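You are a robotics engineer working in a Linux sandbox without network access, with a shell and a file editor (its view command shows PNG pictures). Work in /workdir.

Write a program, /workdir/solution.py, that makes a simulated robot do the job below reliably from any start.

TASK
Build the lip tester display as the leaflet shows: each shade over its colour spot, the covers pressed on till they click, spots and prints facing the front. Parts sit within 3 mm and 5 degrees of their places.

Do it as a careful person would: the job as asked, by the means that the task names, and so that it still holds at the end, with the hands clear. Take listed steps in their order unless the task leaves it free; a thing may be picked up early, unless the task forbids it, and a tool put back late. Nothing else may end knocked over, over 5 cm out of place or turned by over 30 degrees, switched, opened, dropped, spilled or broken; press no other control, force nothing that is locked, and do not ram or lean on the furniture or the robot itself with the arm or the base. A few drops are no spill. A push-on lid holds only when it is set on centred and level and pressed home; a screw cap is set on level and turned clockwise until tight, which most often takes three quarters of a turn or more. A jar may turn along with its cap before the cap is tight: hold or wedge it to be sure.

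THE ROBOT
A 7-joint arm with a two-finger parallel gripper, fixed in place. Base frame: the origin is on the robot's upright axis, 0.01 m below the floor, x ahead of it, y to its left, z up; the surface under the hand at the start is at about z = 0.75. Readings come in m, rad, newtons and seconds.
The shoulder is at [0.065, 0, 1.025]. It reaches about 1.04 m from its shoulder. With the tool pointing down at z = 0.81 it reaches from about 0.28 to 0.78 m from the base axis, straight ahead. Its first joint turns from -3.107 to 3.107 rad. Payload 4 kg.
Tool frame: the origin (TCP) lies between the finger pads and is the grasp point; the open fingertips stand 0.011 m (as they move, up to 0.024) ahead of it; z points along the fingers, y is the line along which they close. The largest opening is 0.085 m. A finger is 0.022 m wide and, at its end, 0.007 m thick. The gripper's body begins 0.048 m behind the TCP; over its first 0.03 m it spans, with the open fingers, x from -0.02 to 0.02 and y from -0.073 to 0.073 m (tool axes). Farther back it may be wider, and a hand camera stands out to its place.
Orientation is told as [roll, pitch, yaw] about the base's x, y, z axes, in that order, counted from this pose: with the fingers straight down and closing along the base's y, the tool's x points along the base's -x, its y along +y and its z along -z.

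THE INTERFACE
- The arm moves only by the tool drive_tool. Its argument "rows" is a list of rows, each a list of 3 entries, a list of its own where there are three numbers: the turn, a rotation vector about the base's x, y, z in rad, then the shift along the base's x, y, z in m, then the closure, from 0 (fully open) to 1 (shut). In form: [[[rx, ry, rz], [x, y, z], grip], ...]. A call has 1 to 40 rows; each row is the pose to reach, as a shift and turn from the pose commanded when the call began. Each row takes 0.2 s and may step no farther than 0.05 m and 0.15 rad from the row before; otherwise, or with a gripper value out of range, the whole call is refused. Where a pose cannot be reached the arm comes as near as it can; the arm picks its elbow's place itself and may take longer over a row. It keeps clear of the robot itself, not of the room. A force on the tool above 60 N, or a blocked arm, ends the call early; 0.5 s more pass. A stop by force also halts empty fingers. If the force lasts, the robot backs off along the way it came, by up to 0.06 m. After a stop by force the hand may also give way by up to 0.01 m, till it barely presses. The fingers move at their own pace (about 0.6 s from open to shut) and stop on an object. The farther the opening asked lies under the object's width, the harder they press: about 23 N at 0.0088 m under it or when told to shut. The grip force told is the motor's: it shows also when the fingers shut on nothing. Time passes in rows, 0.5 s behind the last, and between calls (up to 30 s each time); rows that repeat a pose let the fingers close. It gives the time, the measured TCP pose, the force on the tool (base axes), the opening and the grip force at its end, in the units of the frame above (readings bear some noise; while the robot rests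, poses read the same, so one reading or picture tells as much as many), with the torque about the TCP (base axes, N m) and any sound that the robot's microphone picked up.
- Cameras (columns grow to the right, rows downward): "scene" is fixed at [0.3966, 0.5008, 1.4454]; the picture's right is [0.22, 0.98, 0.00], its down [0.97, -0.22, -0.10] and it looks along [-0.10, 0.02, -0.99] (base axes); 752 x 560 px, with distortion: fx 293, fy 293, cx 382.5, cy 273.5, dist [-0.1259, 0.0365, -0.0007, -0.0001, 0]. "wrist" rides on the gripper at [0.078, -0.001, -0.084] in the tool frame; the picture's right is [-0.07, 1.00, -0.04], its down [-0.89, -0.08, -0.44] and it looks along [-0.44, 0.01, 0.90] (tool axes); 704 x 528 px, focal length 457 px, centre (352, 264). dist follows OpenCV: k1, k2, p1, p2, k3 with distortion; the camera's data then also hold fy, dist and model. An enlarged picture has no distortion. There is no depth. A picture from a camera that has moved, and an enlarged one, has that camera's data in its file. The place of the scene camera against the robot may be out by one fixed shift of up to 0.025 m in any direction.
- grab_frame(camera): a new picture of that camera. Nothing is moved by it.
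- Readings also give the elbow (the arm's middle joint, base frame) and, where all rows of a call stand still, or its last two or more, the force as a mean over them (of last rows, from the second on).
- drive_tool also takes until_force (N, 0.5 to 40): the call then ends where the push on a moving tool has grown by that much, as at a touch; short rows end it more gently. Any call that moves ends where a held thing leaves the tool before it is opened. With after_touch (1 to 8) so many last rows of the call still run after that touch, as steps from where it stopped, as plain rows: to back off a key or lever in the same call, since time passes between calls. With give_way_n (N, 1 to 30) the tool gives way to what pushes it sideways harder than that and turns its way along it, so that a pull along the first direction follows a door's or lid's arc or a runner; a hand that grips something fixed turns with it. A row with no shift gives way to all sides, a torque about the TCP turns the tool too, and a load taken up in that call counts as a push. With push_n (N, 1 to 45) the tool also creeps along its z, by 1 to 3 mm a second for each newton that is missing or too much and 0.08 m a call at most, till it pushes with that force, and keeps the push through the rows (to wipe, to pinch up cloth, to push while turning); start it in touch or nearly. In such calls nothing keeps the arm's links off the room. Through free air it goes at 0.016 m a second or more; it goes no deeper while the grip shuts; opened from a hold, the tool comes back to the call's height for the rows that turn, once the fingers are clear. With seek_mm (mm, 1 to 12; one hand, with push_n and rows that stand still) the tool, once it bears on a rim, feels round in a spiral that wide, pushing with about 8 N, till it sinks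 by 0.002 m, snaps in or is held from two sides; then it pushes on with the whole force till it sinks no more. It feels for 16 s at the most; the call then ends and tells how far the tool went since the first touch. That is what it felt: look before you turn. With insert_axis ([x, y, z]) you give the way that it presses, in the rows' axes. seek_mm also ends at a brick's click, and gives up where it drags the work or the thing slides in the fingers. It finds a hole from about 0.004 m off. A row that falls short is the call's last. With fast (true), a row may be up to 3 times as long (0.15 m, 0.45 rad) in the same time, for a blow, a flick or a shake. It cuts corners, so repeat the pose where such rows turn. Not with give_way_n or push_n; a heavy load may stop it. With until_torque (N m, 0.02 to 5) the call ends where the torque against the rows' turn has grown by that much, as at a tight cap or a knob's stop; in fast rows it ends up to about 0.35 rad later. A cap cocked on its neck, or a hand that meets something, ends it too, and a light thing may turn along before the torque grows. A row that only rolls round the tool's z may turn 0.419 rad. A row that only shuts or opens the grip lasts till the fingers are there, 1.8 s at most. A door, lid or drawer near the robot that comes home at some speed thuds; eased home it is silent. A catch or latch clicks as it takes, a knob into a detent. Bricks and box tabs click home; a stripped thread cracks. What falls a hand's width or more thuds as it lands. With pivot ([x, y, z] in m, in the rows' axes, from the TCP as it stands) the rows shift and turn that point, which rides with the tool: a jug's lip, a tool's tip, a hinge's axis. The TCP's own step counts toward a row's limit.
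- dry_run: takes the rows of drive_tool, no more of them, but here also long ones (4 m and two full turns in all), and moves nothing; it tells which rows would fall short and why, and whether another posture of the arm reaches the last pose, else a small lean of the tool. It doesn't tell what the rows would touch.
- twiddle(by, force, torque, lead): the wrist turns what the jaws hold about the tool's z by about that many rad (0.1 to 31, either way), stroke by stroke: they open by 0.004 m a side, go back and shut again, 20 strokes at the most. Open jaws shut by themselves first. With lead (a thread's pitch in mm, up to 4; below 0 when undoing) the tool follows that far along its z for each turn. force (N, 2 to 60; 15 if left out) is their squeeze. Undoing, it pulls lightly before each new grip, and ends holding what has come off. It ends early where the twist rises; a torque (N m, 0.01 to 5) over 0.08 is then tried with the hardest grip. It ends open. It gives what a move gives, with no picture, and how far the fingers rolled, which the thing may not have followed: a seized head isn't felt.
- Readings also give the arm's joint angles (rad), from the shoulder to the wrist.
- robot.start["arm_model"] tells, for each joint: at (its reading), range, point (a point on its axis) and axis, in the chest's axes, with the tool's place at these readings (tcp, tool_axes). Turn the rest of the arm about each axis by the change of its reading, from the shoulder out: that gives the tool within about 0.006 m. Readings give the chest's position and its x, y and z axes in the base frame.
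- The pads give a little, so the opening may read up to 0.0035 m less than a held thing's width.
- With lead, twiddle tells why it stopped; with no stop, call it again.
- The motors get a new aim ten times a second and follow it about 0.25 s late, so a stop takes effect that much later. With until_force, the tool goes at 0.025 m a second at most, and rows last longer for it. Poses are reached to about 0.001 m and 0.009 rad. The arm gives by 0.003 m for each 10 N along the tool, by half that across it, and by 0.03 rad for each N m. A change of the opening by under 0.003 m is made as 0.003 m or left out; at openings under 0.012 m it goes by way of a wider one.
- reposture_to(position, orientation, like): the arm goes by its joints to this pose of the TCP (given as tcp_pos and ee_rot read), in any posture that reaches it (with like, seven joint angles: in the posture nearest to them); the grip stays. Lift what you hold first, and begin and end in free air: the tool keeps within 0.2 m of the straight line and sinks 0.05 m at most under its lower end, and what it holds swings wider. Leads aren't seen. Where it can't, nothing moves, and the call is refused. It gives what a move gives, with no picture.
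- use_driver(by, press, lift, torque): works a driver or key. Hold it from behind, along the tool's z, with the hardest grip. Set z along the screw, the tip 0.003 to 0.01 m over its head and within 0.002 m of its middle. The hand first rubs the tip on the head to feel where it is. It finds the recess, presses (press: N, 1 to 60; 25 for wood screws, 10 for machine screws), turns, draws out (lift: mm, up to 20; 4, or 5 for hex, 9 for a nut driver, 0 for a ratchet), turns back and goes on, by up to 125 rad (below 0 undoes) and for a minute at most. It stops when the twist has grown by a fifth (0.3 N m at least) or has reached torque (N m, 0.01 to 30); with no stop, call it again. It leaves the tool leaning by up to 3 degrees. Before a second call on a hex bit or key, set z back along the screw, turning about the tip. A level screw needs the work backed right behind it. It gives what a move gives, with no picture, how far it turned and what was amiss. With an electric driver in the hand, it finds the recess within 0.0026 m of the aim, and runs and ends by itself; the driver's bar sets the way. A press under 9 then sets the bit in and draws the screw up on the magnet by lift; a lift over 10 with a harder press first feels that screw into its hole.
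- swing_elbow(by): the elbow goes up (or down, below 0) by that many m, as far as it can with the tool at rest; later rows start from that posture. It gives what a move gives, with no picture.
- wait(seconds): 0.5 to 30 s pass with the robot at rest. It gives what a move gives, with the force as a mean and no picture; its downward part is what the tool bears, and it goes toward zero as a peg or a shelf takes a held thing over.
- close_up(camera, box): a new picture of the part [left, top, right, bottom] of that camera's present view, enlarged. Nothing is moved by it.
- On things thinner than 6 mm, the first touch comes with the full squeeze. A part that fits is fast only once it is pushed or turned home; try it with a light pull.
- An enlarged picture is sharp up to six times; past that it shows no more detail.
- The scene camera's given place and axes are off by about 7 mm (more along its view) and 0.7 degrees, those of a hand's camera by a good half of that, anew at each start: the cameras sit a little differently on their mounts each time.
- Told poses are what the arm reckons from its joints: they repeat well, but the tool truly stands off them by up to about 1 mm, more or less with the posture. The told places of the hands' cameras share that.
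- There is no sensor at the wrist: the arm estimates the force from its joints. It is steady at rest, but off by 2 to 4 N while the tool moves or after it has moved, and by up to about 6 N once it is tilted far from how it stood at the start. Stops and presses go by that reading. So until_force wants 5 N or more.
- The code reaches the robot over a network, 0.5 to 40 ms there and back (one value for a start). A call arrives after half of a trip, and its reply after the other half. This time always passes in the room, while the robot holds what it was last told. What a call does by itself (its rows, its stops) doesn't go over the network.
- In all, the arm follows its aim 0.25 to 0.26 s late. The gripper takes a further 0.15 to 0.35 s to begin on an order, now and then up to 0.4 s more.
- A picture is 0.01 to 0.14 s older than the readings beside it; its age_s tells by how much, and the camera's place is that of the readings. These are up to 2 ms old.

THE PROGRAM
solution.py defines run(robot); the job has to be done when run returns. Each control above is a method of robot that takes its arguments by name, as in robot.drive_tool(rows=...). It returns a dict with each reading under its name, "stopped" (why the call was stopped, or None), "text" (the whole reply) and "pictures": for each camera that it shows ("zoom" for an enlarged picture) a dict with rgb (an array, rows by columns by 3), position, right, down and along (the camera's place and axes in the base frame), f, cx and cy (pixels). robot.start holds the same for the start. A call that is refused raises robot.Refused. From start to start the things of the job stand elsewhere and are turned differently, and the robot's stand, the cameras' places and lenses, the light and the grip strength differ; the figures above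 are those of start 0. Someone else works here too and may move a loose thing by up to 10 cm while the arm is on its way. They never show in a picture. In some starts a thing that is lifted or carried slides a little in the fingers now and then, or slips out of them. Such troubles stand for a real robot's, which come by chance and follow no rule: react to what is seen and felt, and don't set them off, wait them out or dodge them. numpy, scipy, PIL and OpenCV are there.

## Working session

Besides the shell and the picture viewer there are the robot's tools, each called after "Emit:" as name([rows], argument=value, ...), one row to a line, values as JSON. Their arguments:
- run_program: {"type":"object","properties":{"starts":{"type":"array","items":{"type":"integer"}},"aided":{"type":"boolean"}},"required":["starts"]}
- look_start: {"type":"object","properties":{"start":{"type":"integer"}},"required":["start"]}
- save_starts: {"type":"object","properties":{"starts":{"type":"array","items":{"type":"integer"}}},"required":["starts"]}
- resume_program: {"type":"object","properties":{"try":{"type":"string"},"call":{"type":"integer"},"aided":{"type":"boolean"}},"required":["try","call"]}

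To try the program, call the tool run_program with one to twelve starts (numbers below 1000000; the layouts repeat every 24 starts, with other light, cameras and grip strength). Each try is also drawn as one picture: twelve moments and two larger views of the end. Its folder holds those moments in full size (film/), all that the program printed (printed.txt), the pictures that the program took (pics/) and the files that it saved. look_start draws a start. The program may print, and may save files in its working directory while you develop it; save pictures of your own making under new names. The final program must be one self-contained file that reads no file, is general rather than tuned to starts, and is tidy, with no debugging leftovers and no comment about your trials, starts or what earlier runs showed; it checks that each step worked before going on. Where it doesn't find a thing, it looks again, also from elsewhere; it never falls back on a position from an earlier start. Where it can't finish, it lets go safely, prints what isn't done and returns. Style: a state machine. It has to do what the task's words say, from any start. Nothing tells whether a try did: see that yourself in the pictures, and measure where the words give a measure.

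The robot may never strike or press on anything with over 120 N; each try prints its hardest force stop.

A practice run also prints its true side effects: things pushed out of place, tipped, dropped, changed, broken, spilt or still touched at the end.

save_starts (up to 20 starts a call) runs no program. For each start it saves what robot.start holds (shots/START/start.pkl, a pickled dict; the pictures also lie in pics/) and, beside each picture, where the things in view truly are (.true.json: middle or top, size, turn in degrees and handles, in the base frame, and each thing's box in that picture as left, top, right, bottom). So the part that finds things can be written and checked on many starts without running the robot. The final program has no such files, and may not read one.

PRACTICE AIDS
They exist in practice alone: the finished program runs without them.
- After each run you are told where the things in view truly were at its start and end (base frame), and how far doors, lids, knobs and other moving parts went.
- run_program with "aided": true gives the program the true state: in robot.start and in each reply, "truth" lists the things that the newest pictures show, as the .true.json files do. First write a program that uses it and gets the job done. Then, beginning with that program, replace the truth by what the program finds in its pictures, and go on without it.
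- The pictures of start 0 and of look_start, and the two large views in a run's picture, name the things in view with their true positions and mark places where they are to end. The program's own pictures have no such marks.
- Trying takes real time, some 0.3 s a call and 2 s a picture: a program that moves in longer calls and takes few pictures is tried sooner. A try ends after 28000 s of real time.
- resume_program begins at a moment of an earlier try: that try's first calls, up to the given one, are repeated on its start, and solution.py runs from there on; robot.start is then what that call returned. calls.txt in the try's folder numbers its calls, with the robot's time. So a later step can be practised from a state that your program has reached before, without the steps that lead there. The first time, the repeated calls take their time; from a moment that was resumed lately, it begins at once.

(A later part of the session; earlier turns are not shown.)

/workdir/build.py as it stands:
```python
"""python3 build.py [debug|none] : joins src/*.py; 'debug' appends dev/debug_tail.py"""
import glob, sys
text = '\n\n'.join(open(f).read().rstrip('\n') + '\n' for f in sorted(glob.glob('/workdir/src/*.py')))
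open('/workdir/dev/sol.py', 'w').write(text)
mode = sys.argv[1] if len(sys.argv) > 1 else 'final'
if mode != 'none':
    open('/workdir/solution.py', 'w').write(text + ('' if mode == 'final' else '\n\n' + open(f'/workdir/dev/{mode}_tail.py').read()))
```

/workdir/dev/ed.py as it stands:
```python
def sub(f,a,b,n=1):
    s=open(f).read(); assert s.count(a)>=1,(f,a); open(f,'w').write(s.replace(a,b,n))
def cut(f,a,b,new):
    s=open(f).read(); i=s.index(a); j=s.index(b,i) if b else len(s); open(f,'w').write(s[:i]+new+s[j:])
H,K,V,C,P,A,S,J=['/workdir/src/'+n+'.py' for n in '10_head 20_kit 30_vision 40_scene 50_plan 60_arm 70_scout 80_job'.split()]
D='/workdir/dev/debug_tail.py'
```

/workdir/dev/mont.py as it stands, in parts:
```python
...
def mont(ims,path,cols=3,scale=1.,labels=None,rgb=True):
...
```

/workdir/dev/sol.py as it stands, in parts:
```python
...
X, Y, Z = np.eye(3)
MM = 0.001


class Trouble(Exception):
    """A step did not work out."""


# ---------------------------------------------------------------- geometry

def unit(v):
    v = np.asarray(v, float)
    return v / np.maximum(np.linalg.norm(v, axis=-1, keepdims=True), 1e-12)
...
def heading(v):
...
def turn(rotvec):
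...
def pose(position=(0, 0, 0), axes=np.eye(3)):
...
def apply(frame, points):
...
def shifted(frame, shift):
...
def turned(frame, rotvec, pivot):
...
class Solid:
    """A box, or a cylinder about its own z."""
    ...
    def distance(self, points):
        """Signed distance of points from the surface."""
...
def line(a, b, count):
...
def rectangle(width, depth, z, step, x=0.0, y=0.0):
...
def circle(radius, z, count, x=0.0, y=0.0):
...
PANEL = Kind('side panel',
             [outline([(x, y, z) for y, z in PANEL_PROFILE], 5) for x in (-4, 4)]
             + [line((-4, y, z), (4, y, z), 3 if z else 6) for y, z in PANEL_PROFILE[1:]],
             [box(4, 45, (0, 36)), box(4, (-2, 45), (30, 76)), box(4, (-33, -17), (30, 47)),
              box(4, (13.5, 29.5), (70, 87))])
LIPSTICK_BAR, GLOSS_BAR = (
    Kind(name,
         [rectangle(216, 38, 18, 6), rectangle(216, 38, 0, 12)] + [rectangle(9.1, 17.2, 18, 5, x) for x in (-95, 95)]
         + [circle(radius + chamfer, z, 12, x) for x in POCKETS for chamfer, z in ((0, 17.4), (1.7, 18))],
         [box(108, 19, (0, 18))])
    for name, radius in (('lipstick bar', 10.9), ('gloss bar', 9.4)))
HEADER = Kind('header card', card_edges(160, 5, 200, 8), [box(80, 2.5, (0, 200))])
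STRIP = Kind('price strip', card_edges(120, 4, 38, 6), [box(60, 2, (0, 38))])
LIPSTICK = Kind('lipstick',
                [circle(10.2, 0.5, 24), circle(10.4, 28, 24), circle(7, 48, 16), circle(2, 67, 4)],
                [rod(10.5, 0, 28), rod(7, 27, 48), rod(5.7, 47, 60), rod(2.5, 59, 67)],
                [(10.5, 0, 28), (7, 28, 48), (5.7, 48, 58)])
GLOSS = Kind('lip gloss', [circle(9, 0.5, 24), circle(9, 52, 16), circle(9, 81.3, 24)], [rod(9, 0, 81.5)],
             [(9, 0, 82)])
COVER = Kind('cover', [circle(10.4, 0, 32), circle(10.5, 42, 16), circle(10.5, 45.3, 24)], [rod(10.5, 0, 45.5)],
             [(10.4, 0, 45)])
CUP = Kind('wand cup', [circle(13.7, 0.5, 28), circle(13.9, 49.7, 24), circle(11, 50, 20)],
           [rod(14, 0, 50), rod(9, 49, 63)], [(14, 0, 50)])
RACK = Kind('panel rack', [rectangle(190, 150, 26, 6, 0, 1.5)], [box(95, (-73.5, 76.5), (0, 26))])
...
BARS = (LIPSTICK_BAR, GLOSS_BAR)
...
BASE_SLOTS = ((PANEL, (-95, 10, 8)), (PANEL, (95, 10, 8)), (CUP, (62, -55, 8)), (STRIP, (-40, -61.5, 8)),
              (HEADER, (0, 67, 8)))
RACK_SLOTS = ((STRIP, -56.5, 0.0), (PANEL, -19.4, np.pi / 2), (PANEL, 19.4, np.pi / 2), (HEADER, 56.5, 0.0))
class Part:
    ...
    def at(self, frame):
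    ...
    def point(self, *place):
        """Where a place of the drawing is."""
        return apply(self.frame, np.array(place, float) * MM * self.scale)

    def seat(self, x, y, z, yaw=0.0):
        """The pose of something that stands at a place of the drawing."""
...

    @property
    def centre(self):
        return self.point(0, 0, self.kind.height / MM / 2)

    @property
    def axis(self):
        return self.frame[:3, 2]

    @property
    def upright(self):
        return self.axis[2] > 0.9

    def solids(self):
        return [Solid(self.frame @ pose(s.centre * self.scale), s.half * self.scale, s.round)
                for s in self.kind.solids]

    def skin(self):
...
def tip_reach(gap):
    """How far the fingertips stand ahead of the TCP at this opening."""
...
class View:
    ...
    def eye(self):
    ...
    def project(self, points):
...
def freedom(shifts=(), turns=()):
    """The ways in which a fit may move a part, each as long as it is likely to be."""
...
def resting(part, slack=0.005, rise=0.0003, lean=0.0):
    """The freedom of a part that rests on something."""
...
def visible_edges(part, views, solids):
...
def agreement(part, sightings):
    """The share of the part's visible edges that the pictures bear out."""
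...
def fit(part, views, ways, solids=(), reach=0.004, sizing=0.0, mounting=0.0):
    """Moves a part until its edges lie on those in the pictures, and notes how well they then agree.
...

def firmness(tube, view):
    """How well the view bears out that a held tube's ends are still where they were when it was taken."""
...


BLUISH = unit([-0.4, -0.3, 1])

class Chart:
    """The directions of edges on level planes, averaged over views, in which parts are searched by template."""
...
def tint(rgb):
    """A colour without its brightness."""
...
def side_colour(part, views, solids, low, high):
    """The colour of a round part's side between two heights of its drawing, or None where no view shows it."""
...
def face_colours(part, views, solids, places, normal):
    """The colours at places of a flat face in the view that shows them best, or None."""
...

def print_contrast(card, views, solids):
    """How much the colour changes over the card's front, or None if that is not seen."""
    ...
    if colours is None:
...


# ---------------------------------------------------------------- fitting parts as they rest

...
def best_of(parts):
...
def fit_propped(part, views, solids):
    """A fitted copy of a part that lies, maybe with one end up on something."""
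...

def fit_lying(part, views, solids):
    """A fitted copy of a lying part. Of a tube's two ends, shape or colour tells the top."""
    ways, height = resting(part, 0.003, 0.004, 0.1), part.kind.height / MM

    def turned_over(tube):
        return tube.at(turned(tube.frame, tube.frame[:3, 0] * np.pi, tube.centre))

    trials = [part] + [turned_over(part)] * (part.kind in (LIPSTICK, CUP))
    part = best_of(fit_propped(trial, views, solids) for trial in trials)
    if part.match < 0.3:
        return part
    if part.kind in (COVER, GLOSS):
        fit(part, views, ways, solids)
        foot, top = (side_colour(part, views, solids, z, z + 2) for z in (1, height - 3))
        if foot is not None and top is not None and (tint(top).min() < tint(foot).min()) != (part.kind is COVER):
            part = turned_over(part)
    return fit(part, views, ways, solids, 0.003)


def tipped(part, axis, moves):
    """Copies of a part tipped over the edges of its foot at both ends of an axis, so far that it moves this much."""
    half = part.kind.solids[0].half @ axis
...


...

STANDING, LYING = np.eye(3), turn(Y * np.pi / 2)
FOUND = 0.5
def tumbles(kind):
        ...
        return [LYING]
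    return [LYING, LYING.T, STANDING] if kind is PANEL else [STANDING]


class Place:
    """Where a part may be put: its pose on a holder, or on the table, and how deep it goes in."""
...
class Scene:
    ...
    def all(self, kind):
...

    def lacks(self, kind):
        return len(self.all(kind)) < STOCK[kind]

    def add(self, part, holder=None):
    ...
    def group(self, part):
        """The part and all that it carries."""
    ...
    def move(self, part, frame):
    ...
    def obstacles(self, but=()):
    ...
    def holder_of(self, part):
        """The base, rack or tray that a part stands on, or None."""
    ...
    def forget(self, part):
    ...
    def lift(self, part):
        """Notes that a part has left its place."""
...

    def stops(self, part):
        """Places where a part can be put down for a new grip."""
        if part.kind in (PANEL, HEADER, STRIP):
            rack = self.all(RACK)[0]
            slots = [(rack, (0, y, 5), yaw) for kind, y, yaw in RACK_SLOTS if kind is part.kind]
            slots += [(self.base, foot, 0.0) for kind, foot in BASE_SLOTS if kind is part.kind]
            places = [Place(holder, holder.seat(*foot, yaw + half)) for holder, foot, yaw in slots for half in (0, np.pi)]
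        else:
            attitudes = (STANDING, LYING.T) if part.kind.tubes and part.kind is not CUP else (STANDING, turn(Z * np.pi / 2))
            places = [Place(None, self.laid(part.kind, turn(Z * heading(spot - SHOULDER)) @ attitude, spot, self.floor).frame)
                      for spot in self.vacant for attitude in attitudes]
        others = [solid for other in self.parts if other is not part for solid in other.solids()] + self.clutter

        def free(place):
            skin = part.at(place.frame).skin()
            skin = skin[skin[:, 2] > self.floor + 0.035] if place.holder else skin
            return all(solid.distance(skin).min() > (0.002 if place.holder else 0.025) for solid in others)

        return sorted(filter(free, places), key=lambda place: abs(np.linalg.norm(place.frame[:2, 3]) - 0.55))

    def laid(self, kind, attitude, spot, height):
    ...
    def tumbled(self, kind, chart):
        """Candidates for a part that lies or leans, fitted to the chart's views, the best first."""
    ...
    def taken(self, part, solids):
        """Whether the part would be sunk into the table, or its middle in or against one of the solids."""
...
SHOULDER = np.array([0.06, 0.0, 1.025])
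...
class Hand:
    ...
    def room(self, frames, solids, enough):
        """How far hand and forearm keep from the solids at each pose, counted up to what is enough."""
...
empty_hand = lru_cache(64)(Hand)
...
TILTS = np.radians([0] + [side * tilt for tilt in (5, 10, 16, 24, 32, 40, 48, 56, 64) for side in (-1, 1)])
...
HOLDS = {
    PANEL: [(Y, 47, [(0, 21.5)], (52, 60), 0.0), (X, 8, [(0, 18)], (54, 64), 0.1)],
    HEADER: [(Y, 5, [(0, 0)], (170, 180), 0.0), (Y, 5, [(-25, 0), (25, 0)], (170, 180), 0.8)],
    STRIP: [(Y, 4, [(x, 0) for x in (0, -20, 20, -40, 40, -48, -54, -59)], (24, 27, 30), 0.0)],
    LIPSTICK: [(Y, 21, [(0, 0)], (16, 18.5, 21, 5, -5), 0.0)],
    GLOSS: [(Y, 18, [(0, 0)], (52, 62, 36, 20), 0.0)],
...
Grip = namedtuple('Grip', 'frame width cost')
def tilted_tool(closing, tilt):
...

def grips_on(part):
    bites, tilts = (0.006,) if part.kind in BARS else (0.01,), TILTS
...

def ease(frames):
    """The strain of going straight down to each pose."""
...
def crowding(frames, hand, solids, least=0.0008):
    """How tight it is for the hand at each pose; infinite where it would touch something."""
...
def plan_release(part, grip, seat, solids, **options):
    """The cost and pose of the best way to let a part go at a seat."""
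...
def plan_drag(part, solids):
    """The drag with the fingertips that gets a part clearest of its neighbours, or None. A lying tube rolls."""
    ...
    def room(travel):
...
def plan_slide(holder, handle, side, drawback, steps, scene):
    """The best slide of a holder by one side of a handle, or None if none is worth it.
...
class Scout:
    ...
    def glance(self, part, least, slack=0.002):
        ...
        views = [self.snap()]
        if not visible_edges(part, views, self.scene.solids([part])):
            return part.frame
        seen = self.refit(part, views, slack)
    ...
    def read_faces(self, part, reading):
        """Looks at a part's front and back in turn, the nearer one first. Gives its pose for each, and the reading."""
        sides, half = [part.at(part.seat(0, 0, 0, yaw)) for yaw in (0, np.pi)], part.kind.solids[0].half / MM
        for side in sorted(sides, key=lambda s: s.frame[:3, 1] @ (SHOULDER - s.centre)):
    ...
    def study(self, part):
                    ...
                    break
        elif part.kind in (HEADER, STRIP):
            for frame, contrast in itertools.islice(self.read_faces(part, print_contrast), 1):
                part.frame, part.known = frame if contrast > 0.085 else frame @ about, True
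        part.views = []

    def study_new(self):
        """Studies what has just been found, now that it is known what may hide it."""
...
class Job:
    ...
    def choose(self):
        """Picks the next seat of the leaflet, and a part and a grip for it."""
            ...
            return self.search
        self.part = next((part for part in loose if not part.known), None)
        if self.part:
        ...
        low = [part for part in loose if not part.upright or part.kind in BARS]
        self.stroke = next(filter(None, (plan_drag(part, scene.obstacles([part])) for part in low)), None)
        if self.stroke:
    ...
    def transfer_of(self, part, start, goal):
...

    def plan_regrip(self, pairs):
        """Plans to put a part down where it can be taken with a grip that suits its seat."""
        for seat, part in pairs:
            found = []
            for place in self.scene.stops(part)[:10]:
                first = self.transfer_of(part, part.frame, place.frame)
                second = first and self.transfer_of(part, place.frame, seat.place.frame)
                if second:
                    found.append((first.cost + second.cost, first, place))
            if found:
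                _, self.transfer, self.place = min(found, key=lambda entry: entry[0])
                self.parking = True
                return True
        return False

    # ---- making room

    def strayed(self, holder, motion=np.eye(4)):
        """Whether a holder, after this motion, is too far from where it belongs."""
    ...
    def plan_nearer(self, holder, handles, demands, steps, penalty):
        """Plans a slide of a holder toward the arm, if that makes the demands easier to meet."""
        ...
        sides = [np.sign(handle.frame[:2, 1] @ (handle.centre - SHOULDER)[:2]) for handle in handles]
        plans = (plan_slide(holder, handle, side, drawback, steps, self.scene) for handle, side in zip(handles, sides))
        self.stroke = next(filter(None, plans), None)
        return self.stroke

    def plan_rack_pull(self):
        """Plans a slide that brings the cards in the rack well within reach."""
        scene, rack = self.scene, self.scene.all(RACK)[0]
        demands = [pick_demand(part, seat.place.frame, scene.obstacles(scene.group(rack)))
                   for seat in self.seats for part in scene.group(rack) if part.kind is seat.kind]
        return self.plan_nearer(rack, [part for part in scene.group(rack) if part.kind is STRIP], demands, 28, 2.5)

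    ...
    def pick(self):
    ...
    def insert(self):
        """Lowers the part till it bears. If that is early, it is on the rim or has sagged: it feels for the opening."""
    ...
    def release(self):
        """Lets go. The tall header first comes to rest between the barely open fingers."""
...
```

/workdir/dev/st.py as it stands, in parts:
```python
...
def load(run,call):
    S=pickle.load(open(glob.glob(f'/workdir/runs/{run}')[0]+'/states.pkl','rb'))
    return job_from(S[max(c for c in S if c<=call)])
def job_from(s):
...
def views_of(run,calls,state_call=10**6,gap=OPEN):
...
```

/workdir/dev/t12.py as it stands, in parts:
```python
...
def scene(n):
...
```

View /tmp/p.png

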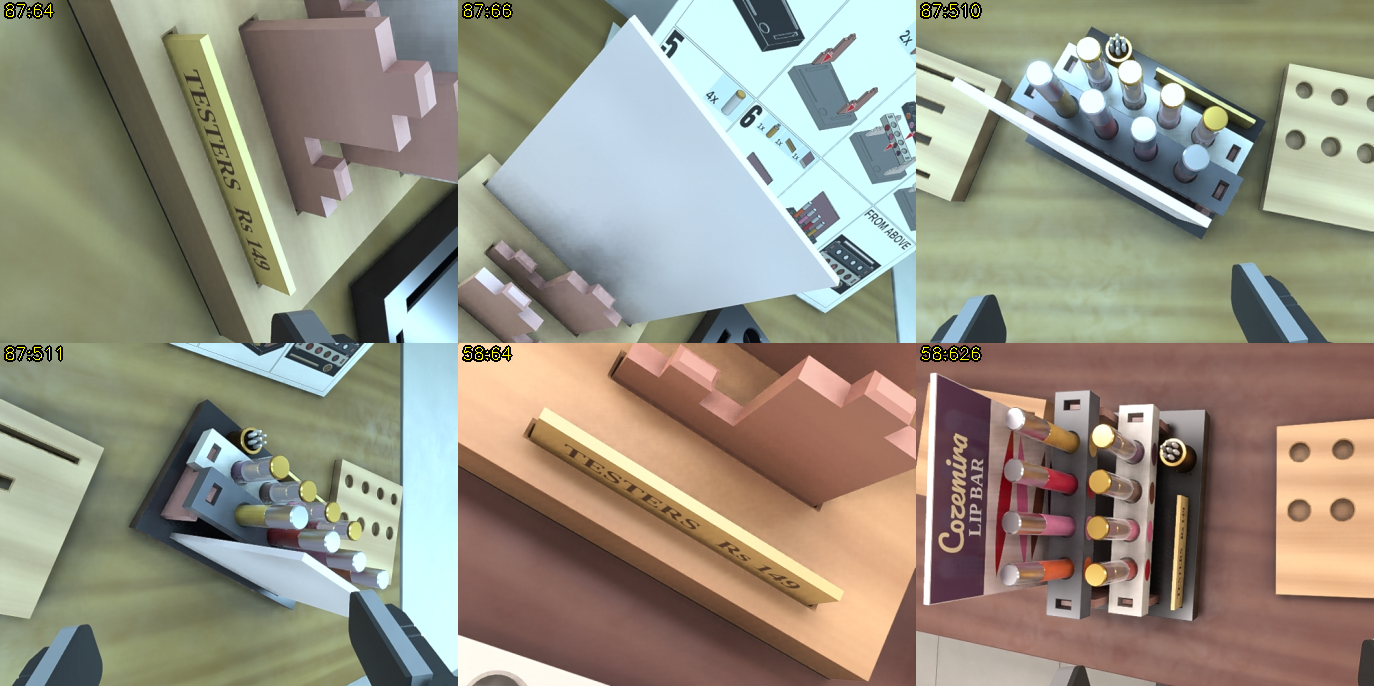

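```bash
cd /workdir/dev && export OMP_NUM_THREADS=1 && cp -r ../src /tmp/src_031 && cat > /tmp/e.py <<'EOF'
from ed import *
sub(K,"""         [rectangle(216, 38, 18, 6), rectangle(216, 38, 0, 12)] + [rectangle(9.1, 17.2, 18, 5, x) for x in (-95, 95)]
""","""         [rectangle(216, 38, 18, 6), rectangle(216, 38, 0, 12)]
         + [rectangle(9.1 + chamfer, 17.2 + chamfer, z, 5, x) for x in (-95, 95) for chamfer, z in ((0, 18), (3, 0))]
""")
sub(K,"""    def solids(self):
        return [Solid(self.frame @""","""    @property
    def roll(self):
        \"\"\"If a bar or the strip lies on a wrong face, the turn about its length from its z to what is up.\"\"\"
        x, y, z = self.frame[2, :3]
        rolls = self.kind in (*BARS, STRIP) and abs(x) < 0.7
        return rolls * round(np.arctan2(-y, z) / QUARTER) * QUARTER

    def solids(self):
        return [Solid(self.frame @""")
sub(H,"MM = 0.001\n","MM = 0.001\nQUARTER = np.pi / 2\n")
cut(C,"def print_contrast","# ---------------------------------------------------------------- fitting",'''def turned_over(part, axis):
    """A copy of the part, turned half round about one of its own axes through its middle."""
    return part.at(turned(part.frame, part.frame[:3, :3] @ axis * np.pi, part.centre))


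def printed_poses(card, views, solids):
    """The card's poses with lettering high on this face: none if it is plain, None if it is not seen."""
    width, thickness, height = card.kind.solids[0].half / MM * 2
    heights = np.linspace(max(25, height * 0.6), height * 0.88, 8)
    places = [(x, -thickness / 2, z) for x in np.linspace(-0.3, 0.3, 30) * width for z in heights]
    found = []
    for trial in [card] + [turned_over(card, Y)] * (not card.upright):
        colours = face_colours(trial, views, solids, places, -Y)
        if colours is None:
            return None
        shades = np.log(colours.sum(1) + 30).reshape(-1, len(heights))
        if np.abs(np.diff(shades, axis=0)).mean(0).max() > 0.085:
            found.append(trial.frame)
    return found


''')
cut(C,"def fit_lying","def tipped",'''def fit_lying(part, views, solids):
    """A fitted copy of a lying part. Shape or colour tells its top from its foot."""
    ways, height = resting(part, 0.003, 0.004, 0.1), part.kind.height / MM

    def support(trial):
        return (trial.match - 0.5) * sum(len(points) for _, points, _ in visible_edges(trial, views, solids))

    trials = [part] + [turned_over(part, X)] * (part.kind in (LIPSTICK, CUP, *BARS))
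    trials = [fit_propped(trial, views, solids) for trial in trials]
    part = max(trials, key=support) if part.kind in BARS else best_of(trials)
    if part.match < 0.3:
        return part
    if part.kind in (COVER, GLOSS):
        fit(part, views, ways, solids)
        foot, top = (side_colour(part, views, solids, z, z + 2) for z in (1, height - 3))
        if foot is not None and top is not None and (tint(top).min() < tint(foot).min()) != (part.kind is COVER):
            part = turned_over(part, X)
    return fit(part, views, ways, solids, 0.003)


''')
sub(C,"STANDING, LYING = np.eye(3), turn(Y * np.pi / 2)","STANDING, LYING, ROLLED = np.eye(3), turn(Y * QUARTER), turn(X * QUARTER)")
sub(C,"    return [LYING, LYING.T, STANDING] if kind is PANEL else [STANDING]","    return {PANEL: [LYING, LYING.T, STANDING], HEADER: [STANDING]}.get(kind, [STANDING, ROLLED])")
cut(C,"    def stops(self, part):","        others = [solid for other",'''    def stops(self, part):
        """Places where a part can be put down for a new grip. One that has rolled over is stood on end."""
        rack = self.all(RACK)[0]
        if part.roll:
            holder, foot, count = (rack, (0, -56.5, 5), 2) if part.kind is STRIP else (self.base, (0, 33, 24), 8)
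            spot, depth = holder.point(*foot), (holder.kind.height - foot[2] * MM) * self.scale
            attitudes = [holder.frame[:3, :3] @ turn(Z * yaw) @ end
                         for yaw in np.arange(count) * 2 * np.pi / count for end in (LYING, LYING.T)]
            return [Place(holder, self.laid(part.kind, attitude, spot, spot[2]).frame, depth) for attitude in attitudes]
        if part.kind in (PANEL, HEADER, STRIP):
            slots = [(rack, (0, y, 5), yaw) for kind, y, yaw in RACK_SLOTS if kind is part.kind]
            slots += [(self.base, foot, 0.0) for kind, foot in BASE_SLOTS if kind is part.kind]
            places = [Place(holder, holder.seat(*foot, yaw + half))
                      for holder, foot, yaw in slots for half in (0, np.pi)]
        else:
            attitudes = STANDING, LYING.T if part.kind.tubes and part.kind is not CUP else turn(Z * QUARTER)
            laid = [self.laid(part.kind, turn(Z * heading(spot - SHOULDER)) @ attitude, spot, self.floor)
                    for spot in self.vacant for attitude in attitudes]
            places = [Place(None, each.frame) for each in laid]
''')
sub(C,"""        return sorted(filter(free, places), key=lambda place: abs(np.linalg.norm(place.frame[:2, 3]) - 0.55))
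""","""        return sorted(filter(free, places), key=lambda place: abs(np.linalg.norm(place.frame[:2, 3]) - 0.55))[:10]
""")
cut(P,"def grips_on(part):","def ease(",'''def holds_on(part):
    """The frame within the part in which its holds are told, and these. A rolled block is held across as it lies."""
    if not part.roll:
        return np.eye(4), HOLDS[part.kind]
    block, axes = part.kind.solids[0], turn(X * part.roll)
    _, width, height = np.abs(block.half @ axes) * 2 / MM
    return (pose((block.centre - axes[:, 2] * height / 2 * MM) * part.scale, axes),
            [(Y, width, [(x, 0) for x in (0, -20, 20, -40, 40)], (max(height / 8, height - 26),), 0.0)])


def grips_on(part):
    (rest, holds), from_top = holds_on(part), part.upright or part.roll
    bites, tilts = (0.006,) if part.kind in BARS else (0.01,), TILTS
    if not from_top:
        bites, tilts = (0.008, 0.004, 0.0), np.r_[TILTS, np.radians([-110, -90, -75, 75, 90, 110])]
    for axis, width, places, lows, cost in holds:
        width, sides = width * MM * part.scale, (1,) if part.kind.tubes else (1, -1)
        for place, (rank, low), tilt, side, bite in itertools.product(places, enumerate(lows), tilts, sides, bites):
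            axes = tilted_tool(axis * side, tilt)
            pad = np.r_[place, low] * MM * part.scale + Z * (bite * np.cos(tilt) + 0.011 * abs(np.sin(tilt)))
            slant = abs(tilt) if from_top else abs(abs(tilt) - QUARTER) / 2
            yield Grip(rest @ pose(pad - axes[:, 2] * (tip_reach(width) - bite), axes), width,
                       cost + 0.2 * rank + slant + slant ** 2 + (place[0] / 50) ** 2 + 40 * (bites[0] - bite))


''')
sub(S,"""        if not visible_edges(part, views, self.scene.solids([part])):
            return part.frame""","""        if sum(len(points) for _, points, _ in visible_edges(part, views, self.scene.solids([part]))) < 30:
            return part.frame""")
sub(S,"""        sides, half = [part.at(part.seat(0, 0, 0, yaw)) for yaw in (0, np.pi)], part.kind.solids[0].half / MM""",
"""        sides, half = [part.at(part.frame), turned_over(part, Z)], part.kind.solids[0].half / MM""")
cut(S,"        elif part.kind in (HEADER, STRIP):\n            for frame, contrast","        part.views = []\n\n    def study_new",'''        elif part.kind in (HEADER, STRIP):
            for frame, printed in self.read_faces(part, printed_poses):
                if printed or part.upright:
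                    part.frame, part.known = printed[0] if printed else frame @ about, True
                    break
''')
sub(J,"self.part = next((part for part in loose if not part.known), None)","self.part = next((part for part in loose if not part.known and not part.roll), None)")
cut(J,"    def plan_regrip","    # ---- making room",'''    def plan_regrip(self, pairs):
        """Plans to put a part down where it can be taken with a grip that suits its seat, or that rights it."""
        for seat, part in pairs:
            goals, found = [seat.place.frame], []
            if part.roll:
                goals += [place.frame for place in self.scene.stops(part)[:4]]
            for place in self.scene.stands(part) if part.roll else self.scene.stops(part):
                first = self.transfer_of(part, part.frame, place.frame)
                second = first and next(filter(None, (self.transfer_of(part, place.frame, g) for g in goals)), None)
                if second:
                    found.append((first.cost + second.cost, first, place))
            if found:
                _, self.transfer, self.place = min(found, key=lambda entry: entry[0])
                self.parking = True
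                return True
        return False

''')
cut(C,"    def stops(self, part):","        if part.kind in (PANEL, HEADER, STRIP):\n            slots",'''    def stands(self, part):
        """Places where a bar or the strip can be stood on end."""
        holder, foot, yaws = self.base, (0, 33, 24), np.arange(8) * np.pi / 4
        if part.kind is STRIP:
            holder, foot, yaws = self.rack, (0, RACK_SLOTS[0][1], 5), (0, np.pi)
        spot, depth = holder.point(*foot), (holder.kind.height - foot[2] * MM) * self.scale
        attitudes = [holder.frame[:3, :3] @ turn(Z * yaw) @ end for yaw in yaws for end in (LYING, LYING.T)]
        return [Place(holder, self.laid(part.kind, attitude, spot, spot[2]).frame, depth) for attitude in attitudes]

    def stops(self, part):
        """Places where a part can be put down for a new grip."""
''')
sub(C,"slots = [(rack, (0, y, 5), yaw)","slots = [(self.rack, (0, y, 5), yaw)")
sub(C,"""    def lacks(self, kind):""","""    @property
    def rack(self):
        return self.all(RACK)[0]

    def lacks(self, kind):""")
sub(J,"self.scene.all(RACK)[0]","self.scene.rack",5)
sub(J,"""        return self.plan_nearer(rack, [part for part in scene.group(rack) if part.kind is STRIP], demands, 28, 2.5)""",
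"""        handles = [part for part in scene.group(rack) if part.kind is STRIP and part.upright]
        return self.plan_nearer(rack, handles, demands, 28, 2.5)""")
EOF
PYTHONPATH=$PYTHONPATH:. python3 /tmp/e.py && python3 ../build.py none && cat > t34.py <<'EOF'
from st import *
from mont import mont
j=load('031_start71',172); sc=j.scene; bar=sc.all(LIPSTICK_BAR)[0]; sc.lift(bar); sc.forget(bar)
V=views_of('031_start71',[182,184,186]); c=np.array([.412,.678,.9])
t=time.time(); C=sc.tumbled(LIPSTICK_BAR,Chart(V,c-.3,c+.3,.003)); print(time.time()-t)
for p in C[:5]: print('%.2f'%p.match,p.centre,p.frame[2,:3],p.roll)
W=views_of('031_start71',[188,190]); p=fit_lying(C[0],W,sc.solids()); print(p.match,p.centre,p.frame[2,:3])
ims=[]
for v in W:
    im=v.rgb.copy()
    for _,pts,_ in visible_edges(p,[v],sc.solids()):
        for q in v.project(apply(p.frame,pts*p.scale)): cv2.circle(im,tuple(int(round(x)) for x in q),1,(0,255,0),-1)
    ims.append(im)
mont(ims,'/tmp/p.png',2,1.0,['a','b'])
sc.add(p); p.known=True; p.colour=[1]
for i in range(4):
    t=time.time(); st=j.choose(); print(st.__name__,time.time()-t)
    if st!=j.approach: break
    T=j.transfer; print(T.part.kind.name,j.parking,T.cost,'pick z',T.pick[:3,2],'rel z',(T.release@T.grip.frame)[:3,2],T.grip.frame[:3,3],j.place.depth)
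    sc.lift(T.part); T.part.frame=j.place.frame; T.part.holder=j.place.holder
    if not j.parking: break
EOF
python3 t34.py
```

```text
67.06584811210632
0.81 [0.396 0.724 0.759] [-0.001 -0.001 -1.   ] 3.141592653589793
0.81 [0.396 0.724 0.759] [ 0.001  0.001 -1.   ] -3.141592653589793
0.70 [0.603 0.592 0.765] [ 0.088  0.918 -0.388] -1.5707963267948966
0.68 [0.592 0.604 0.765] [-0.133  0.914 -0.383] -1.5707963267948966
0.55 [0.396 0.724 0.759] [ 0.002 -0.001  1.   ] 0.0
0.9567307692307693 [0.396 0.724 0.759] [-0.002  0.002 -1.   ]
choose: no grip brings a lipstick bar to its place
search 1.7458488941192627
```

View /tmp/p.png

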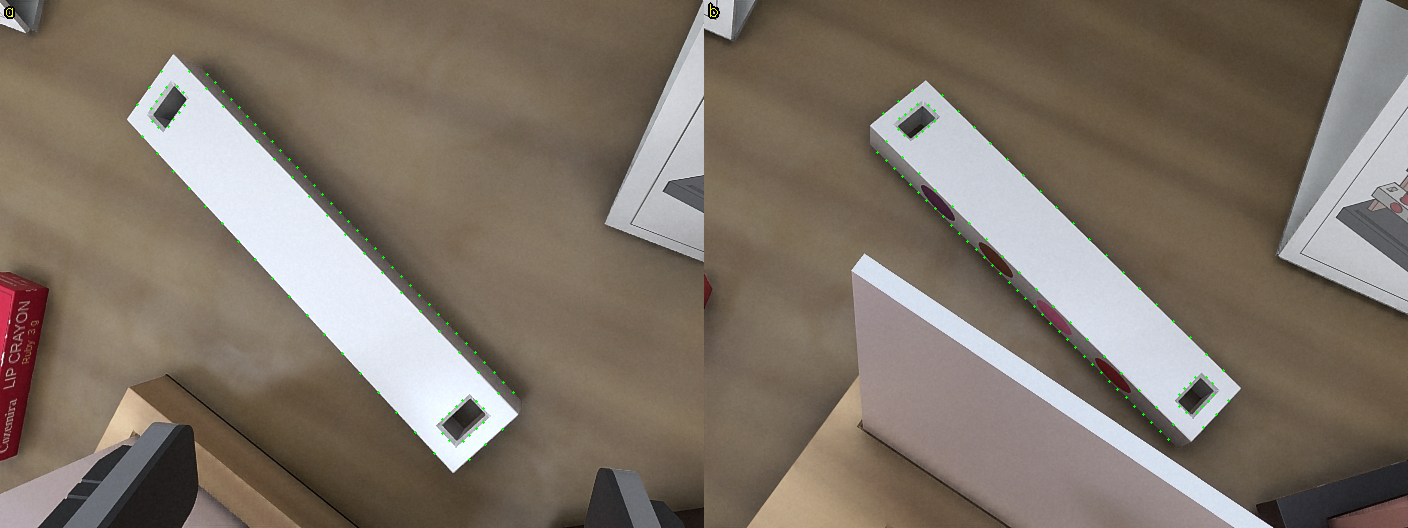

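```bash
cd /workdir/dev && export OMP_NUM_THREADS=1 && cat > t35.py <<'EOF'
from st import *
j=load('031_start71',172); sc=j.scene; p=sc.all(LIPSTICK_BAR)[0]; sc.lift(p)
p.frame=sc.laid(LIPSTICK_BAR,turn(Z*np.radians(109))@turn(X*np.pi),np.array([.396,.724]),sc.floor).frame
seat=j.steps[1][0]
print([x.frame[:3,3] for x in sc.stops(p)])
for pl in sc.stands(p):
    a=j.transfer_of(p,p.frame,pl.frame)
    b=[j.transfer_of(p,pl.frame,g) for g in [seat.place.frame]+[x.frame for x in sc.stops(p)[:4]]]
    print(pl.frame[2,0],pl.frame[:3,2],a and '%.1f'%a.cost,[x and '%.1f'%x.cost for x in b])
so=sc.obstacles([p])
for g in grips_on(p):
    if abs((g.frame[:3,3]+g.frame[:3,2]*(tip_reach(g.width)-.006))[0])<.001:
        f=(p.frame@g.frame)[None]; print(f[0,:3,2],f[0,:3,0],ease(f),crowding(f,empty_hand(g.width+.006),so), np.min([ease((pl.frame@g.frame)[None]) for pl in sc.stands(p)]))
EOF
python3 t35.py
```

```text
[array([0.362, 0.746, 0.749]), array([0.339, 0.805, 0.749])]
-1.0 [0.179 0.984 0.   ] 2.1 [None, None, None]
1.0 [-0.179 -0.984  0.   ] None [None, None, None]
-1.0 [-0.569  0.822  0.   ] 1.0 [None, None, None]
1.0 [ 0.569 -0.822  0.   ] None ['1.9', None, None]
-1.0 [-0.984  0.179  0.   ] None ['1.1', None, None]
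1.0 [ 0.984 -0.179  0.   ] None [None, None, None]
-1.0 [-0.822 -0.569  0.   ] None [None, None, None]
1.0 [0.822 0.569 0.   ] None [None, None, None]
-1.0 [-0.179 -0.984  0.   ] None ['1.7', None, None]
1.0 [0.179 0.984 0.   ] None [None, None, None]
-1.0 [ 0.569 -0.822  0.   ] None ['1.0', None, None]
1.0 [-0.569  0.822  0.   ] None [None, None, None]
-1.0 [ 0.984 -0.179  0.   ] 1.2 [None, None, None]
1.0 [-0.984  0.179  0.   ] None ['2.5', None, None]
-1.0 [0.822 0.569 0.   ] 3.2 [None, None, None]
1.0 [-0.822 -0.569  0.   ] None [None, None, None]
[ 0.  0. -1.] [ 0.326 -0.946  0.   ] [inf] [0.] inf
[ 0.  0. -1.] [-0.326  0.946  0.   ] [inf] [0.] inf
[-0.028  0.082 -0.996] [ 0.324 -0.942 -0.087] [inf] [0.] 1.3334532223008908
[ 0.028 -0.082 -0.996] [-0.324  0.942 -0.087] [inf] [0.] 1.3334532223008908
[ 0.028 -0.082 -0.996] [ 0.324 -0.942  0.087] [inf] [0.] 1.0512089932760127
[-0.028  0.082 -0.996] [-0.324  0.942  0.087] [inf] [0.] 1.0512089932760127
[-0.057  0.164 -0.985] [ 0.321 -0.931 -0.174] [inf] [0.] 0.8473841330731917
[ 0.057 -0.164 -0.985] [-0.321  0.931 -0.174] [inf] [0.] 0.8473841330731917
[ 0.057 -0.164 -0.985] [ 0.321 -0.931  0.174] [inf] [0.] 0.5964087043037198
[-0.057  0.164 -0.985] [-0.321  0.931  0.174] [inf] [0.] 0.59640870430372
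[-0.09   0.261 -0.961] [ 0.313 -0.909 -0.276] [inf] [0.] 0.4812106722754788
[ 0.09  -0.261 -0.961] [-0.313  0.909 -0.276] [inf] [0.] 0.4812106722754788
[ 0.09  -0.261 -0.961] [ 0.313 -0.909  0.276] [inf] [0.] 0.27434992289605153
[-0.09   0.261 -0.961] [-0.313  0.909  0.276] [inf] [0.] 0.27434992289605153
[-0.132  0.385 -0.914] [ 0.297 -0.864 -0.407] [0.501] [0.] 0.30340600222116804
[ 0.132 -0.385 -0.914] [-0.297  0.864 -0.407] [inf] [0.] 0.30340600222116804
[ 0.132 -0.385 -0.914] [ 0.297 -0.864  0.407] [inf] [0.] 0.161325619086791
[-0.132  0.385 -0.914] [-0.297  0.864  0.407] [0.429] [0.] 0.161325619086791
[-0.173  0.501 -0.848] [ 0.276 -0.802 -0.53 ] [0.11] [0.] 0.2008832772549513
[ 0.173 -0.501 -0.848] [-0.276  0.802 -0.53 ] [inf] [0.] 0.2008832772549513
[ 0.173 -0.501 -0.848] [ 0.276 -0.802  0.53 ] [inf] [0.] 0.1214241661013197
[-0.173  0.501 -0.848] [-0.276  0.802  0.53 ] [0.047] [0.] 0.12142416610131973
[-0.209  0.608 -0.766] [ 0.249 -0.724 -0.643] [0.122] [0.] 0.12304894343913685
[ 0.209 -0.608 -0.766] [-0.249  0.724 -0.643] [inf] [inf] 0.12304894343913685
[ 0.209 -0.608 -0.766] [ 0.249 -0.724  0.643] [inf] [inf] 0.09085090631344056
[-0.209  0.608 -0.766] [-0.249  0.724  0.643] [0.064] [0.] 0.09085090631344059
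[-0.242  0.703 -0.669] [ 0.218 -0.633 -0.743] [0.282] [inf] 0.08955649082594917
[ 0.242 -0.703 -0.669] [-0.218  0.633 -0.743] [inf] [inf] 0.08955649082594917
[ 0.242 -0.703 -0.669] [ 0.218 -0.633  0.743] [inf] [inf] 0.07371742267079806
[-0.242  0.703 -0.669] [-0.218  0.633  0.743] [0.228] [0.] 0.07371742267079806
[-0.27   0.784 -0.559] [ 0.182 -0.529 -0.829] [0.759] [inf] 0.0680283405078712
[ 0.27  -0.784 -0.559] [-0.182  0.529 -0.829] [inf] [inf] 0.06802834050787117
[ 0.27  -0.784 -0.559] [ 0.182 -0.529  0.829] [inf] [inf] 0.06123933940076675
[-0.27   0.784 -0.559] [-0.182  0.529  0.829] [0.708] [inf] 0.06123933940076674
[-0.293  0.85  -0.438] [ 0.143 -0.414 -0.899] [1.578] [inf] 0.014788954091922308
[ 0.293 -0.85  -0.438] [-0.143  0.414 -0.899] [inf] [inf] 0.014788954091922286
[ 0.293 -0.85  -0.438] [ 0.143 -0.414  0.899] [inf] [0.006] 0.056036631594092425
[-0.293  0.85  -0.438] [-0.143  0.414  0.899] [1.594] [inf] 0.056036631594092404
```

```bash
cd /workdir/dev && export OMP_NUM_THREADS=1 && cat > /tmp/e.py <<'EOF'
from ed import *
cut(V,"def firmness(tube, view):","BLUISH =",'''def end_agreement(part, views, solids):
    """The agreement of only those edges that run across the part's length."""
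    length = np.ptp(part.kind.skin, axis=0).argmax()
    return agreement(part, [(view, points[across], directions[across])
                            for view, points, directions in visible_edges(part, views, solids)
                            for across in [np.abs(directions[:, length]) < 0.1] if across.any()])


def firmness(tube, view):
    """How well the view bears out that a held tube's ends are still where they were when it was taken."""
    return end_agreement(fit(tube.at(tube.frame), [view], freedom(np.eye(3) * 0.0005), reach=0.0015), [view], ())


''')
sub(K,"""for chamfer, z in ((0, 18), (3, 0))]
""","""for chamfer, z in ((0, 18), (3, 0))]
         + [line((x, y, 0), (x, y, 18), 4) for x in (-108, 108) for y in (-19, 19)]
""")
sub(C,"""            part = turned_over(part, X)
    return fit(part, views, ways, solids, 0.003)
""","""            part = turned_over(part, X)
    fit(part, views, ways, solids, 0.003)
    if part.roll:
        part.match = min(part.match, end_agreement(part, views, solids) + 0.2)
    return part
""")
sub(J,"""            goals, found = [seat.place.frame], []
            if part.roll:
                goals += [place.frame for place in self.scene.stops(part)[:4]]
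            for place in self.scene.stands(part) if part.roll else self.scene.stops(part):
                first = self.transfer_of(part, part.frame, place.frame)
                second = first and next(filter(None, (self.transfer_of(part, place.frame, g) for g in goals)), None)
""","""            stops, goals, found = self.scene.stops(part), [seat.place], []
            if part.kind in BARS:
                stops.insert(0, Place(self.scene.base, turned_over(seat.filled, Z).frame, seat.place.depth))
            if part.roll:
                stops, goals = self.scene.stands(part), goals + stops[:4]
            for place in stops:
                first = self.transfer_of(part, part.frame, place.frame)
                second = first and first_of(self.transfer_of(part, place.frame, goal.frame) for goal in goals)
""")
sub(J,"self.stroke = next(filter(None, (plan_drag(part, scene.obstacles([part])) for part in low)), None)","self.stroke = first_of(plan_drag(part, scene.obstacles([part])) for part in low)")
sub(J,"""        plans = (plan_slide(holder, handle, side, drawback, steps, self.scene) for handle, side in zip(handles, sides))
        self.stroke = next(filter(None, plans), None)
""","""        self.stroke = first_of(plan_slide(holder, handle, side, drawback, steps, self.scene)
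                               for handle, side in zip(handles, sides))
""")
sub(H,'''    """A step did not work out."""

''','''    """A step did not work out."""


def first_of(options):
    return next(filter(None, options), None)

''')
EOF
PYTHONPATH=$PYTHONPATH:. python3 /tmp/e.py && python3 ../build.py none && python3 t34.py && cat > t36.py <<'EOF'
"""offline: rolled bars and strips near their origin in several layouts"""
from st import *
rng=np.random.default_rng(int(sys.argv[1]))
for run in sys.argv[2:]:
    S=pickle.load(open(glob.glob(f'/workdir/runs/{run}')[0]+'/states.pkl','rb'))
    for kind in (LIPSTICK_BAR,GLOSS_BAR,STRIP):
        idx=[s.kind for s in job_from(S[min(S)]).seats].index(kind)
        cs=[c for c in S if S[c]['seats'][idx] is None and all(x is not None for x in S[c]['seats'][:idx]) and any(p[0]==kind.name for p in S[c]['parts'])]
        if not cs: continue
        for roll in ((np.pi,np.pi/2) if kind in BARS else (np.pi/2,-np.pi/2)):
            j=job_from(S[max(cs)]); sc=j.scene; p=sc.all(kind)[0]; sc.lift(p); c0=p.centre; y0=heading(p.frame[:3,0])
            for _ in range(200):
                h=sc.floor+(rng.integers(2)*.026*sc.scale if kind is STRIP else 0)
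                q=sc.laid(kind,turn(Z*(y0+rng.normal()*.3))@turn(X*roll),c0+rng.normal(size=3)*.03,h)
                if min(s.distance(q.skin()+Z*.002).min() for s in sc.solids([p]))>0.001 and (h==sc.floor)==(sc.holder_of(q) is None): break
            p.frame=q.frame; p.holder=sc.holder_of(q); o=f'{run} {kind.name} {np.degrees(roll):.0f} on {p.holder and p.holder.kind.name}:'; t=time.time()
            for i in range(6):
                st=j.choose()
                if st==j.drag: sc.move(p,shifted(p.frame,j.stroke.travel)); o+=' drag'; continue
                if st!=j.approach: o+=' FAIL '+st.__name__; break
                T=j.transfer; o+=' %.1f%s'%(T.cost,'*'*j.parking)
                sc.lift(T.part); T.part.frame=j.place.frame; T.part.holder=j.place.holder
                if not j.parking: break
            print(o,'t%d'%(time.time()-t),flush=True)
EOF
(python3 t36.py 0 031_start66 031_start68 031_start70 > /tmp/a.txt & python3 t36.py 1 031_start53 031_start58 031_start87 > /tmp/b.txt; wait); cat /tmp/a.txt /tmp/b.txt
```

```text
75.40983176231384
0.72 [0.396 0.724 0.759] [ 0.001  0.001 -1.   ] -3.141592653589793
0.72 [0.396 0.724 0.759] [-0.001 -0.001 -1.   ] 3.141592653589793
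0.72 [0.396 0.724 0.759] [-0.001 -0.001 -1.   ] 3.141592653589793
0.69 [0.606 0.589 0.765] [ 0.148  0.909 -0.39 ] -1.5707963267948966
0.68 [0.601 0.595 0.764] [ 0.236  0.893 -0.384] -1.5707963267948966
0.9364422021713932 [0.396 0.724 0.759] [ 0.002 -0.002 -1.   ]
choose: no grip brings a lipstick bar to its place
search 2.5262386798858643
031_start66 lipstick bar 180 on None: 0.8* 1.5 t4
031_start66 lipstick bar 90 on None: 1.4* 1.8 t4
031_start66 gloss bar 180 on None: 0.8* 0.7 t3
031_start66 gloss bar 90 on None: 0.9* 0.5 t3
031_start66 price strip 90 on panel rack: drag drag 2.4* 4.1 t36
031_start66 price strip -90 on panel rack: drag drag 2.2* 1.5 t33
031_start68 lipstick bar 180 on None: 0.9* 1.5 t2
choose: no grip brings a lipstick bar to its place
031_start68 lipstick bar 90 on None: drag FAIL search t5
031_start68 gloss bar 180 on None: 1.1* 1.3* 0.1 t3
031_start68 gloss bar 90 on None: 1.1* 1.6* 0.1 t7
031_start68 price strip 90 on panel rack: drag drag drag drag drag drag t39
choose: no grip brings a price strip to its place
031_start68 price strip -90 on panel rack: drag drag drag FAIL search t22
031_start70 lipstick bar 180 on None: 0.9* 0.7 t2
031_start70 lipstick bar 90 on None: 1.9* 0.9 t3
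031_start70 gloss bar 180 on None: 0.9* 0.6 t2
031_start70 gloss bar 90 on None: 1.0* 0.7 t2
031_start70 price strip 90 on panel rack: drag drag 3.4* 3.0 t35
031_start70 price strip -90 on panel rack: drag drag drag 3.1* 1.1 t34
031_start53 lipstick bar 180 on None: 4.0* 1.1 t2
031_start53 lipstick bar 90 on None: 2.2* 3.2 t2
031_start53 gloss bar 180 on None: 0.8* 1.7* 0.2 t5
031_start53 gloss bar 90 on None: 2.3* 3.2 t2
choose: no grip brings a price strip to its place
031_start53 price strip 90 on panel rack: drag drag drag drag FAIL search t20
031_start53 price strip -90 on panel rack: drag drag drag drag drag 5.3* t21
031_start58 lipstick bar 180 on None: 1.1* 1.3 t2
031_start58 lipstick bar 90 on None: 1.6* 1.9 t2
031_start58 gloss bar 180 on None: 0.7* 1.5 t3
031_start58 gloss bar 90 on None: 0.7* 2.4* 0.2 t5
031_start58 price strip 90 on None: 3.6* 1.2* 0.8 t26
choose: no grip brings a price strip to its place
031_start58 price strip -90 on panel rack: FAIL search t6
031_start87 lipstick bar 180 on None: 0.8* 1.0 t3
031_start87 lipstick bar 90 on None: 1.3* 1.8 t4
031_start87 gloss bar 180 on None: 0.8* 0.8 t3
031_start87 gloss bar 90 on None: 0.7* 0.8* 0.2 t5
031_start87 price strip 90 on panel rack: 2.8* 3.4 t24
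031_start87 price strip -90 on panel rack: 3.5* 1.3 t22
```

```bash
cd /workdir/dev && export OMP_NUM_THREADS=1 && cat > t35.py <<'EOF'
from st import *
j=load('031_start71',172); sc=j.scene; p=sc.all(LIPSTICK_BAR)[0]; sc.lift(p)
p.frame=sc.laid(LIPSTICK_BAR,turn(Z*np.radians(109))@turn(X*np.pi),np.array([.396,.724]),sc.floor).frame
seat=j.steps[1][0]; so=sc.obstacles([p])
for pl in sc.stands(p):
    a=j.transfer_of(p,p.frame,pl.frame)
    b=[j.transfer_of(p,pl.frame,g) for g in [seat.place.frame,turned_over(seat.filled,Z).frame]]
    print(pl.frame[2,0],pl.frame[:3,2],a and '%.1f'%a.cost,[x and '%.1f'%x.cost for x in b])
pl=sc.stands(p)[2]; q=p.at(pl.frame)
for g in grips_on(q):
    if abs((g.frame[:3,3]+g.frame[:3,2]*(tip_reach(g.width)-.008))[0])<.0001:
        f=(q.frame@g.frame)[None]; h=empty_hand(g.width+.006)
        if f[0,2,2]<-.3: print(f[0,:3,2],f[0,:3,0],ease(f),crowding(f,h,so),h.room(f,q.solids(),.003),[plan_release(q,g,x,so)[0] for x in [seat.place.frame,turned_over(seat.filled,Z).frame]])
EOF
python3 t35.py
```

```text
-1.0 [0.179 0.984 0.   ] 2.1 [None, None]
1.0 [-0.179 -0.984  0.   ] None [None, '1.7']
-1.0 [-0.569  0.822  0.   ] 1.0 [None, None]
1.0 [ 0.569 -0.822  0.   ] None ['1.9', '1.0']
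-1.0 [-0.984  0.179  0.   ] None ['1.1', '2.5']
1.0 [ 0.984 -0.179  0.   ] None [None, None]
-1.0 [-0.822 -0.569  0.   ] None [None, None]
1.0 [0.822 0.569 0.   ] None [None, None]
-1.0 [-0.179 -0.984  0.   ] None ['1.7', None]
1.0 [0.179 0.984 0.   ] None [None, None]
-1.0 [ 0.569 -0.822  0.   ] None ['1.0', '1.9']
1.0 [-0.569  0.822  0.   ] None [None, None]
-1.0 [ 0.984 -0.179  0.   ] 1.2 [None, None]
1.0 [-0.984  0.179  0.   ] None ['2.5', '1.1']
-1.0 [0.822 0.569 0.   ] 3.2 [None, None]
1.0 [-0.822 -0.569  0.   ] None [None, None]
[ 0.52  -0.751 -0.407] [ 0.231 -0.335  0.914] [inf] [inf] [0.003] [np.float64(0.11797561428471214), np.float64(inf)]
[ 0.52  -0.751 -0.407] [-0.231  0.335 -0.914] [inf] [inf] [0.003] [np.float64(0.03910401839477754), np.float64(inf)]
[ 0.482 -0.697 -0.53 ] [ 0.301 -0.436  0.848] [inf] [inf] [0.003] [np.float64(0.16508045399735932), np.float64(inf)]
[ 0.482 -0.697 -0.53 ] [-0.301  0.436 -0.848] [inf] [inf] [0.003] [np.float64(0.091917306486406), np.float64(inf)]
[ 0.436 -0.63  -0.643] [ 0.366 -0.529  0.766] [1.007] [inf] [0.003] [np.float64(0.45397532693802917), np.float64(inf)]
[ 0.436 -0.63  -0.643] [-0.366  0.529 -0.766] [0.948] [inf] [0.003] [np.float64(0.38980650360285185), np.float64(inf)]
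[ 0.381 -0.55  -0.743] [ 0.423 -0.611  0.669] [0.355] [inf] [0.003] [np.float64(0.8297859527129918), np.float64(inf)]
[ 0.381 -0.55  -0.743] [-0.423  0.611 -0.669] [0.3] [inf] [0.003] [np.float64(1.1659101944402301), np.float64(inf)]
[ 0.318 -0.46  -0.829] [ 0.472 -0.682  0.559] [0.11] [0.] [0.002] [np.float64(inf), np.float64(inf)]
[ 0.318 -0.46  -0.829] [-0.472  0.682 -0.559] [0.059] [inf] [0.003] [np.float64(inf), np.float64(inf)]
[ 0.249 -0.361 -0.899] [ 0.511 -0.739  0.438] [0.101] [0.] [-0.] [np.float64(inf), np.float64(inf)]
[ 0.249 -0.361 -0.899] [-0.511  0.739 -0.438] [0.056] [inf] [-0.005] [np.float64(inf), np.float64(inf)]
[-0.195  0.281 -0.94 ] [ 0.535 -0.773 -0.342] [0.08] [0.] [-0.011] [np.float64(inf), np.float64(inf)]
[ 0.  0. -1.] [ 0.569 -0.822  0.   ] [0.09] [0.] [-0.013] [np.float64(inf), np.float64(inf)]
[ 0.147 -0.213 -0.966] [ 0.549 -0.794  0.259] [0.097] [0.] [-0.013] [np.float64(inf), np.float64(inf)]
[ 0.147 -0.213 -0.966] [-0.549  0.794 -0.259] [0.06] [0.116] [-0.013] [np.float64(inf), np.float64(inf)]
[ 0.  0. -1.] [-0.569  0.822  0.   ] [0.067] [0.] [-0.013] [np.float64(inf), np.float64(inf)]
[-0.195  0.281 -0.94 ] [-0.535  0.773  0.342] [0.077] [0.] [-0.011] [np.float64(inf), np.float64(inf)]
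```

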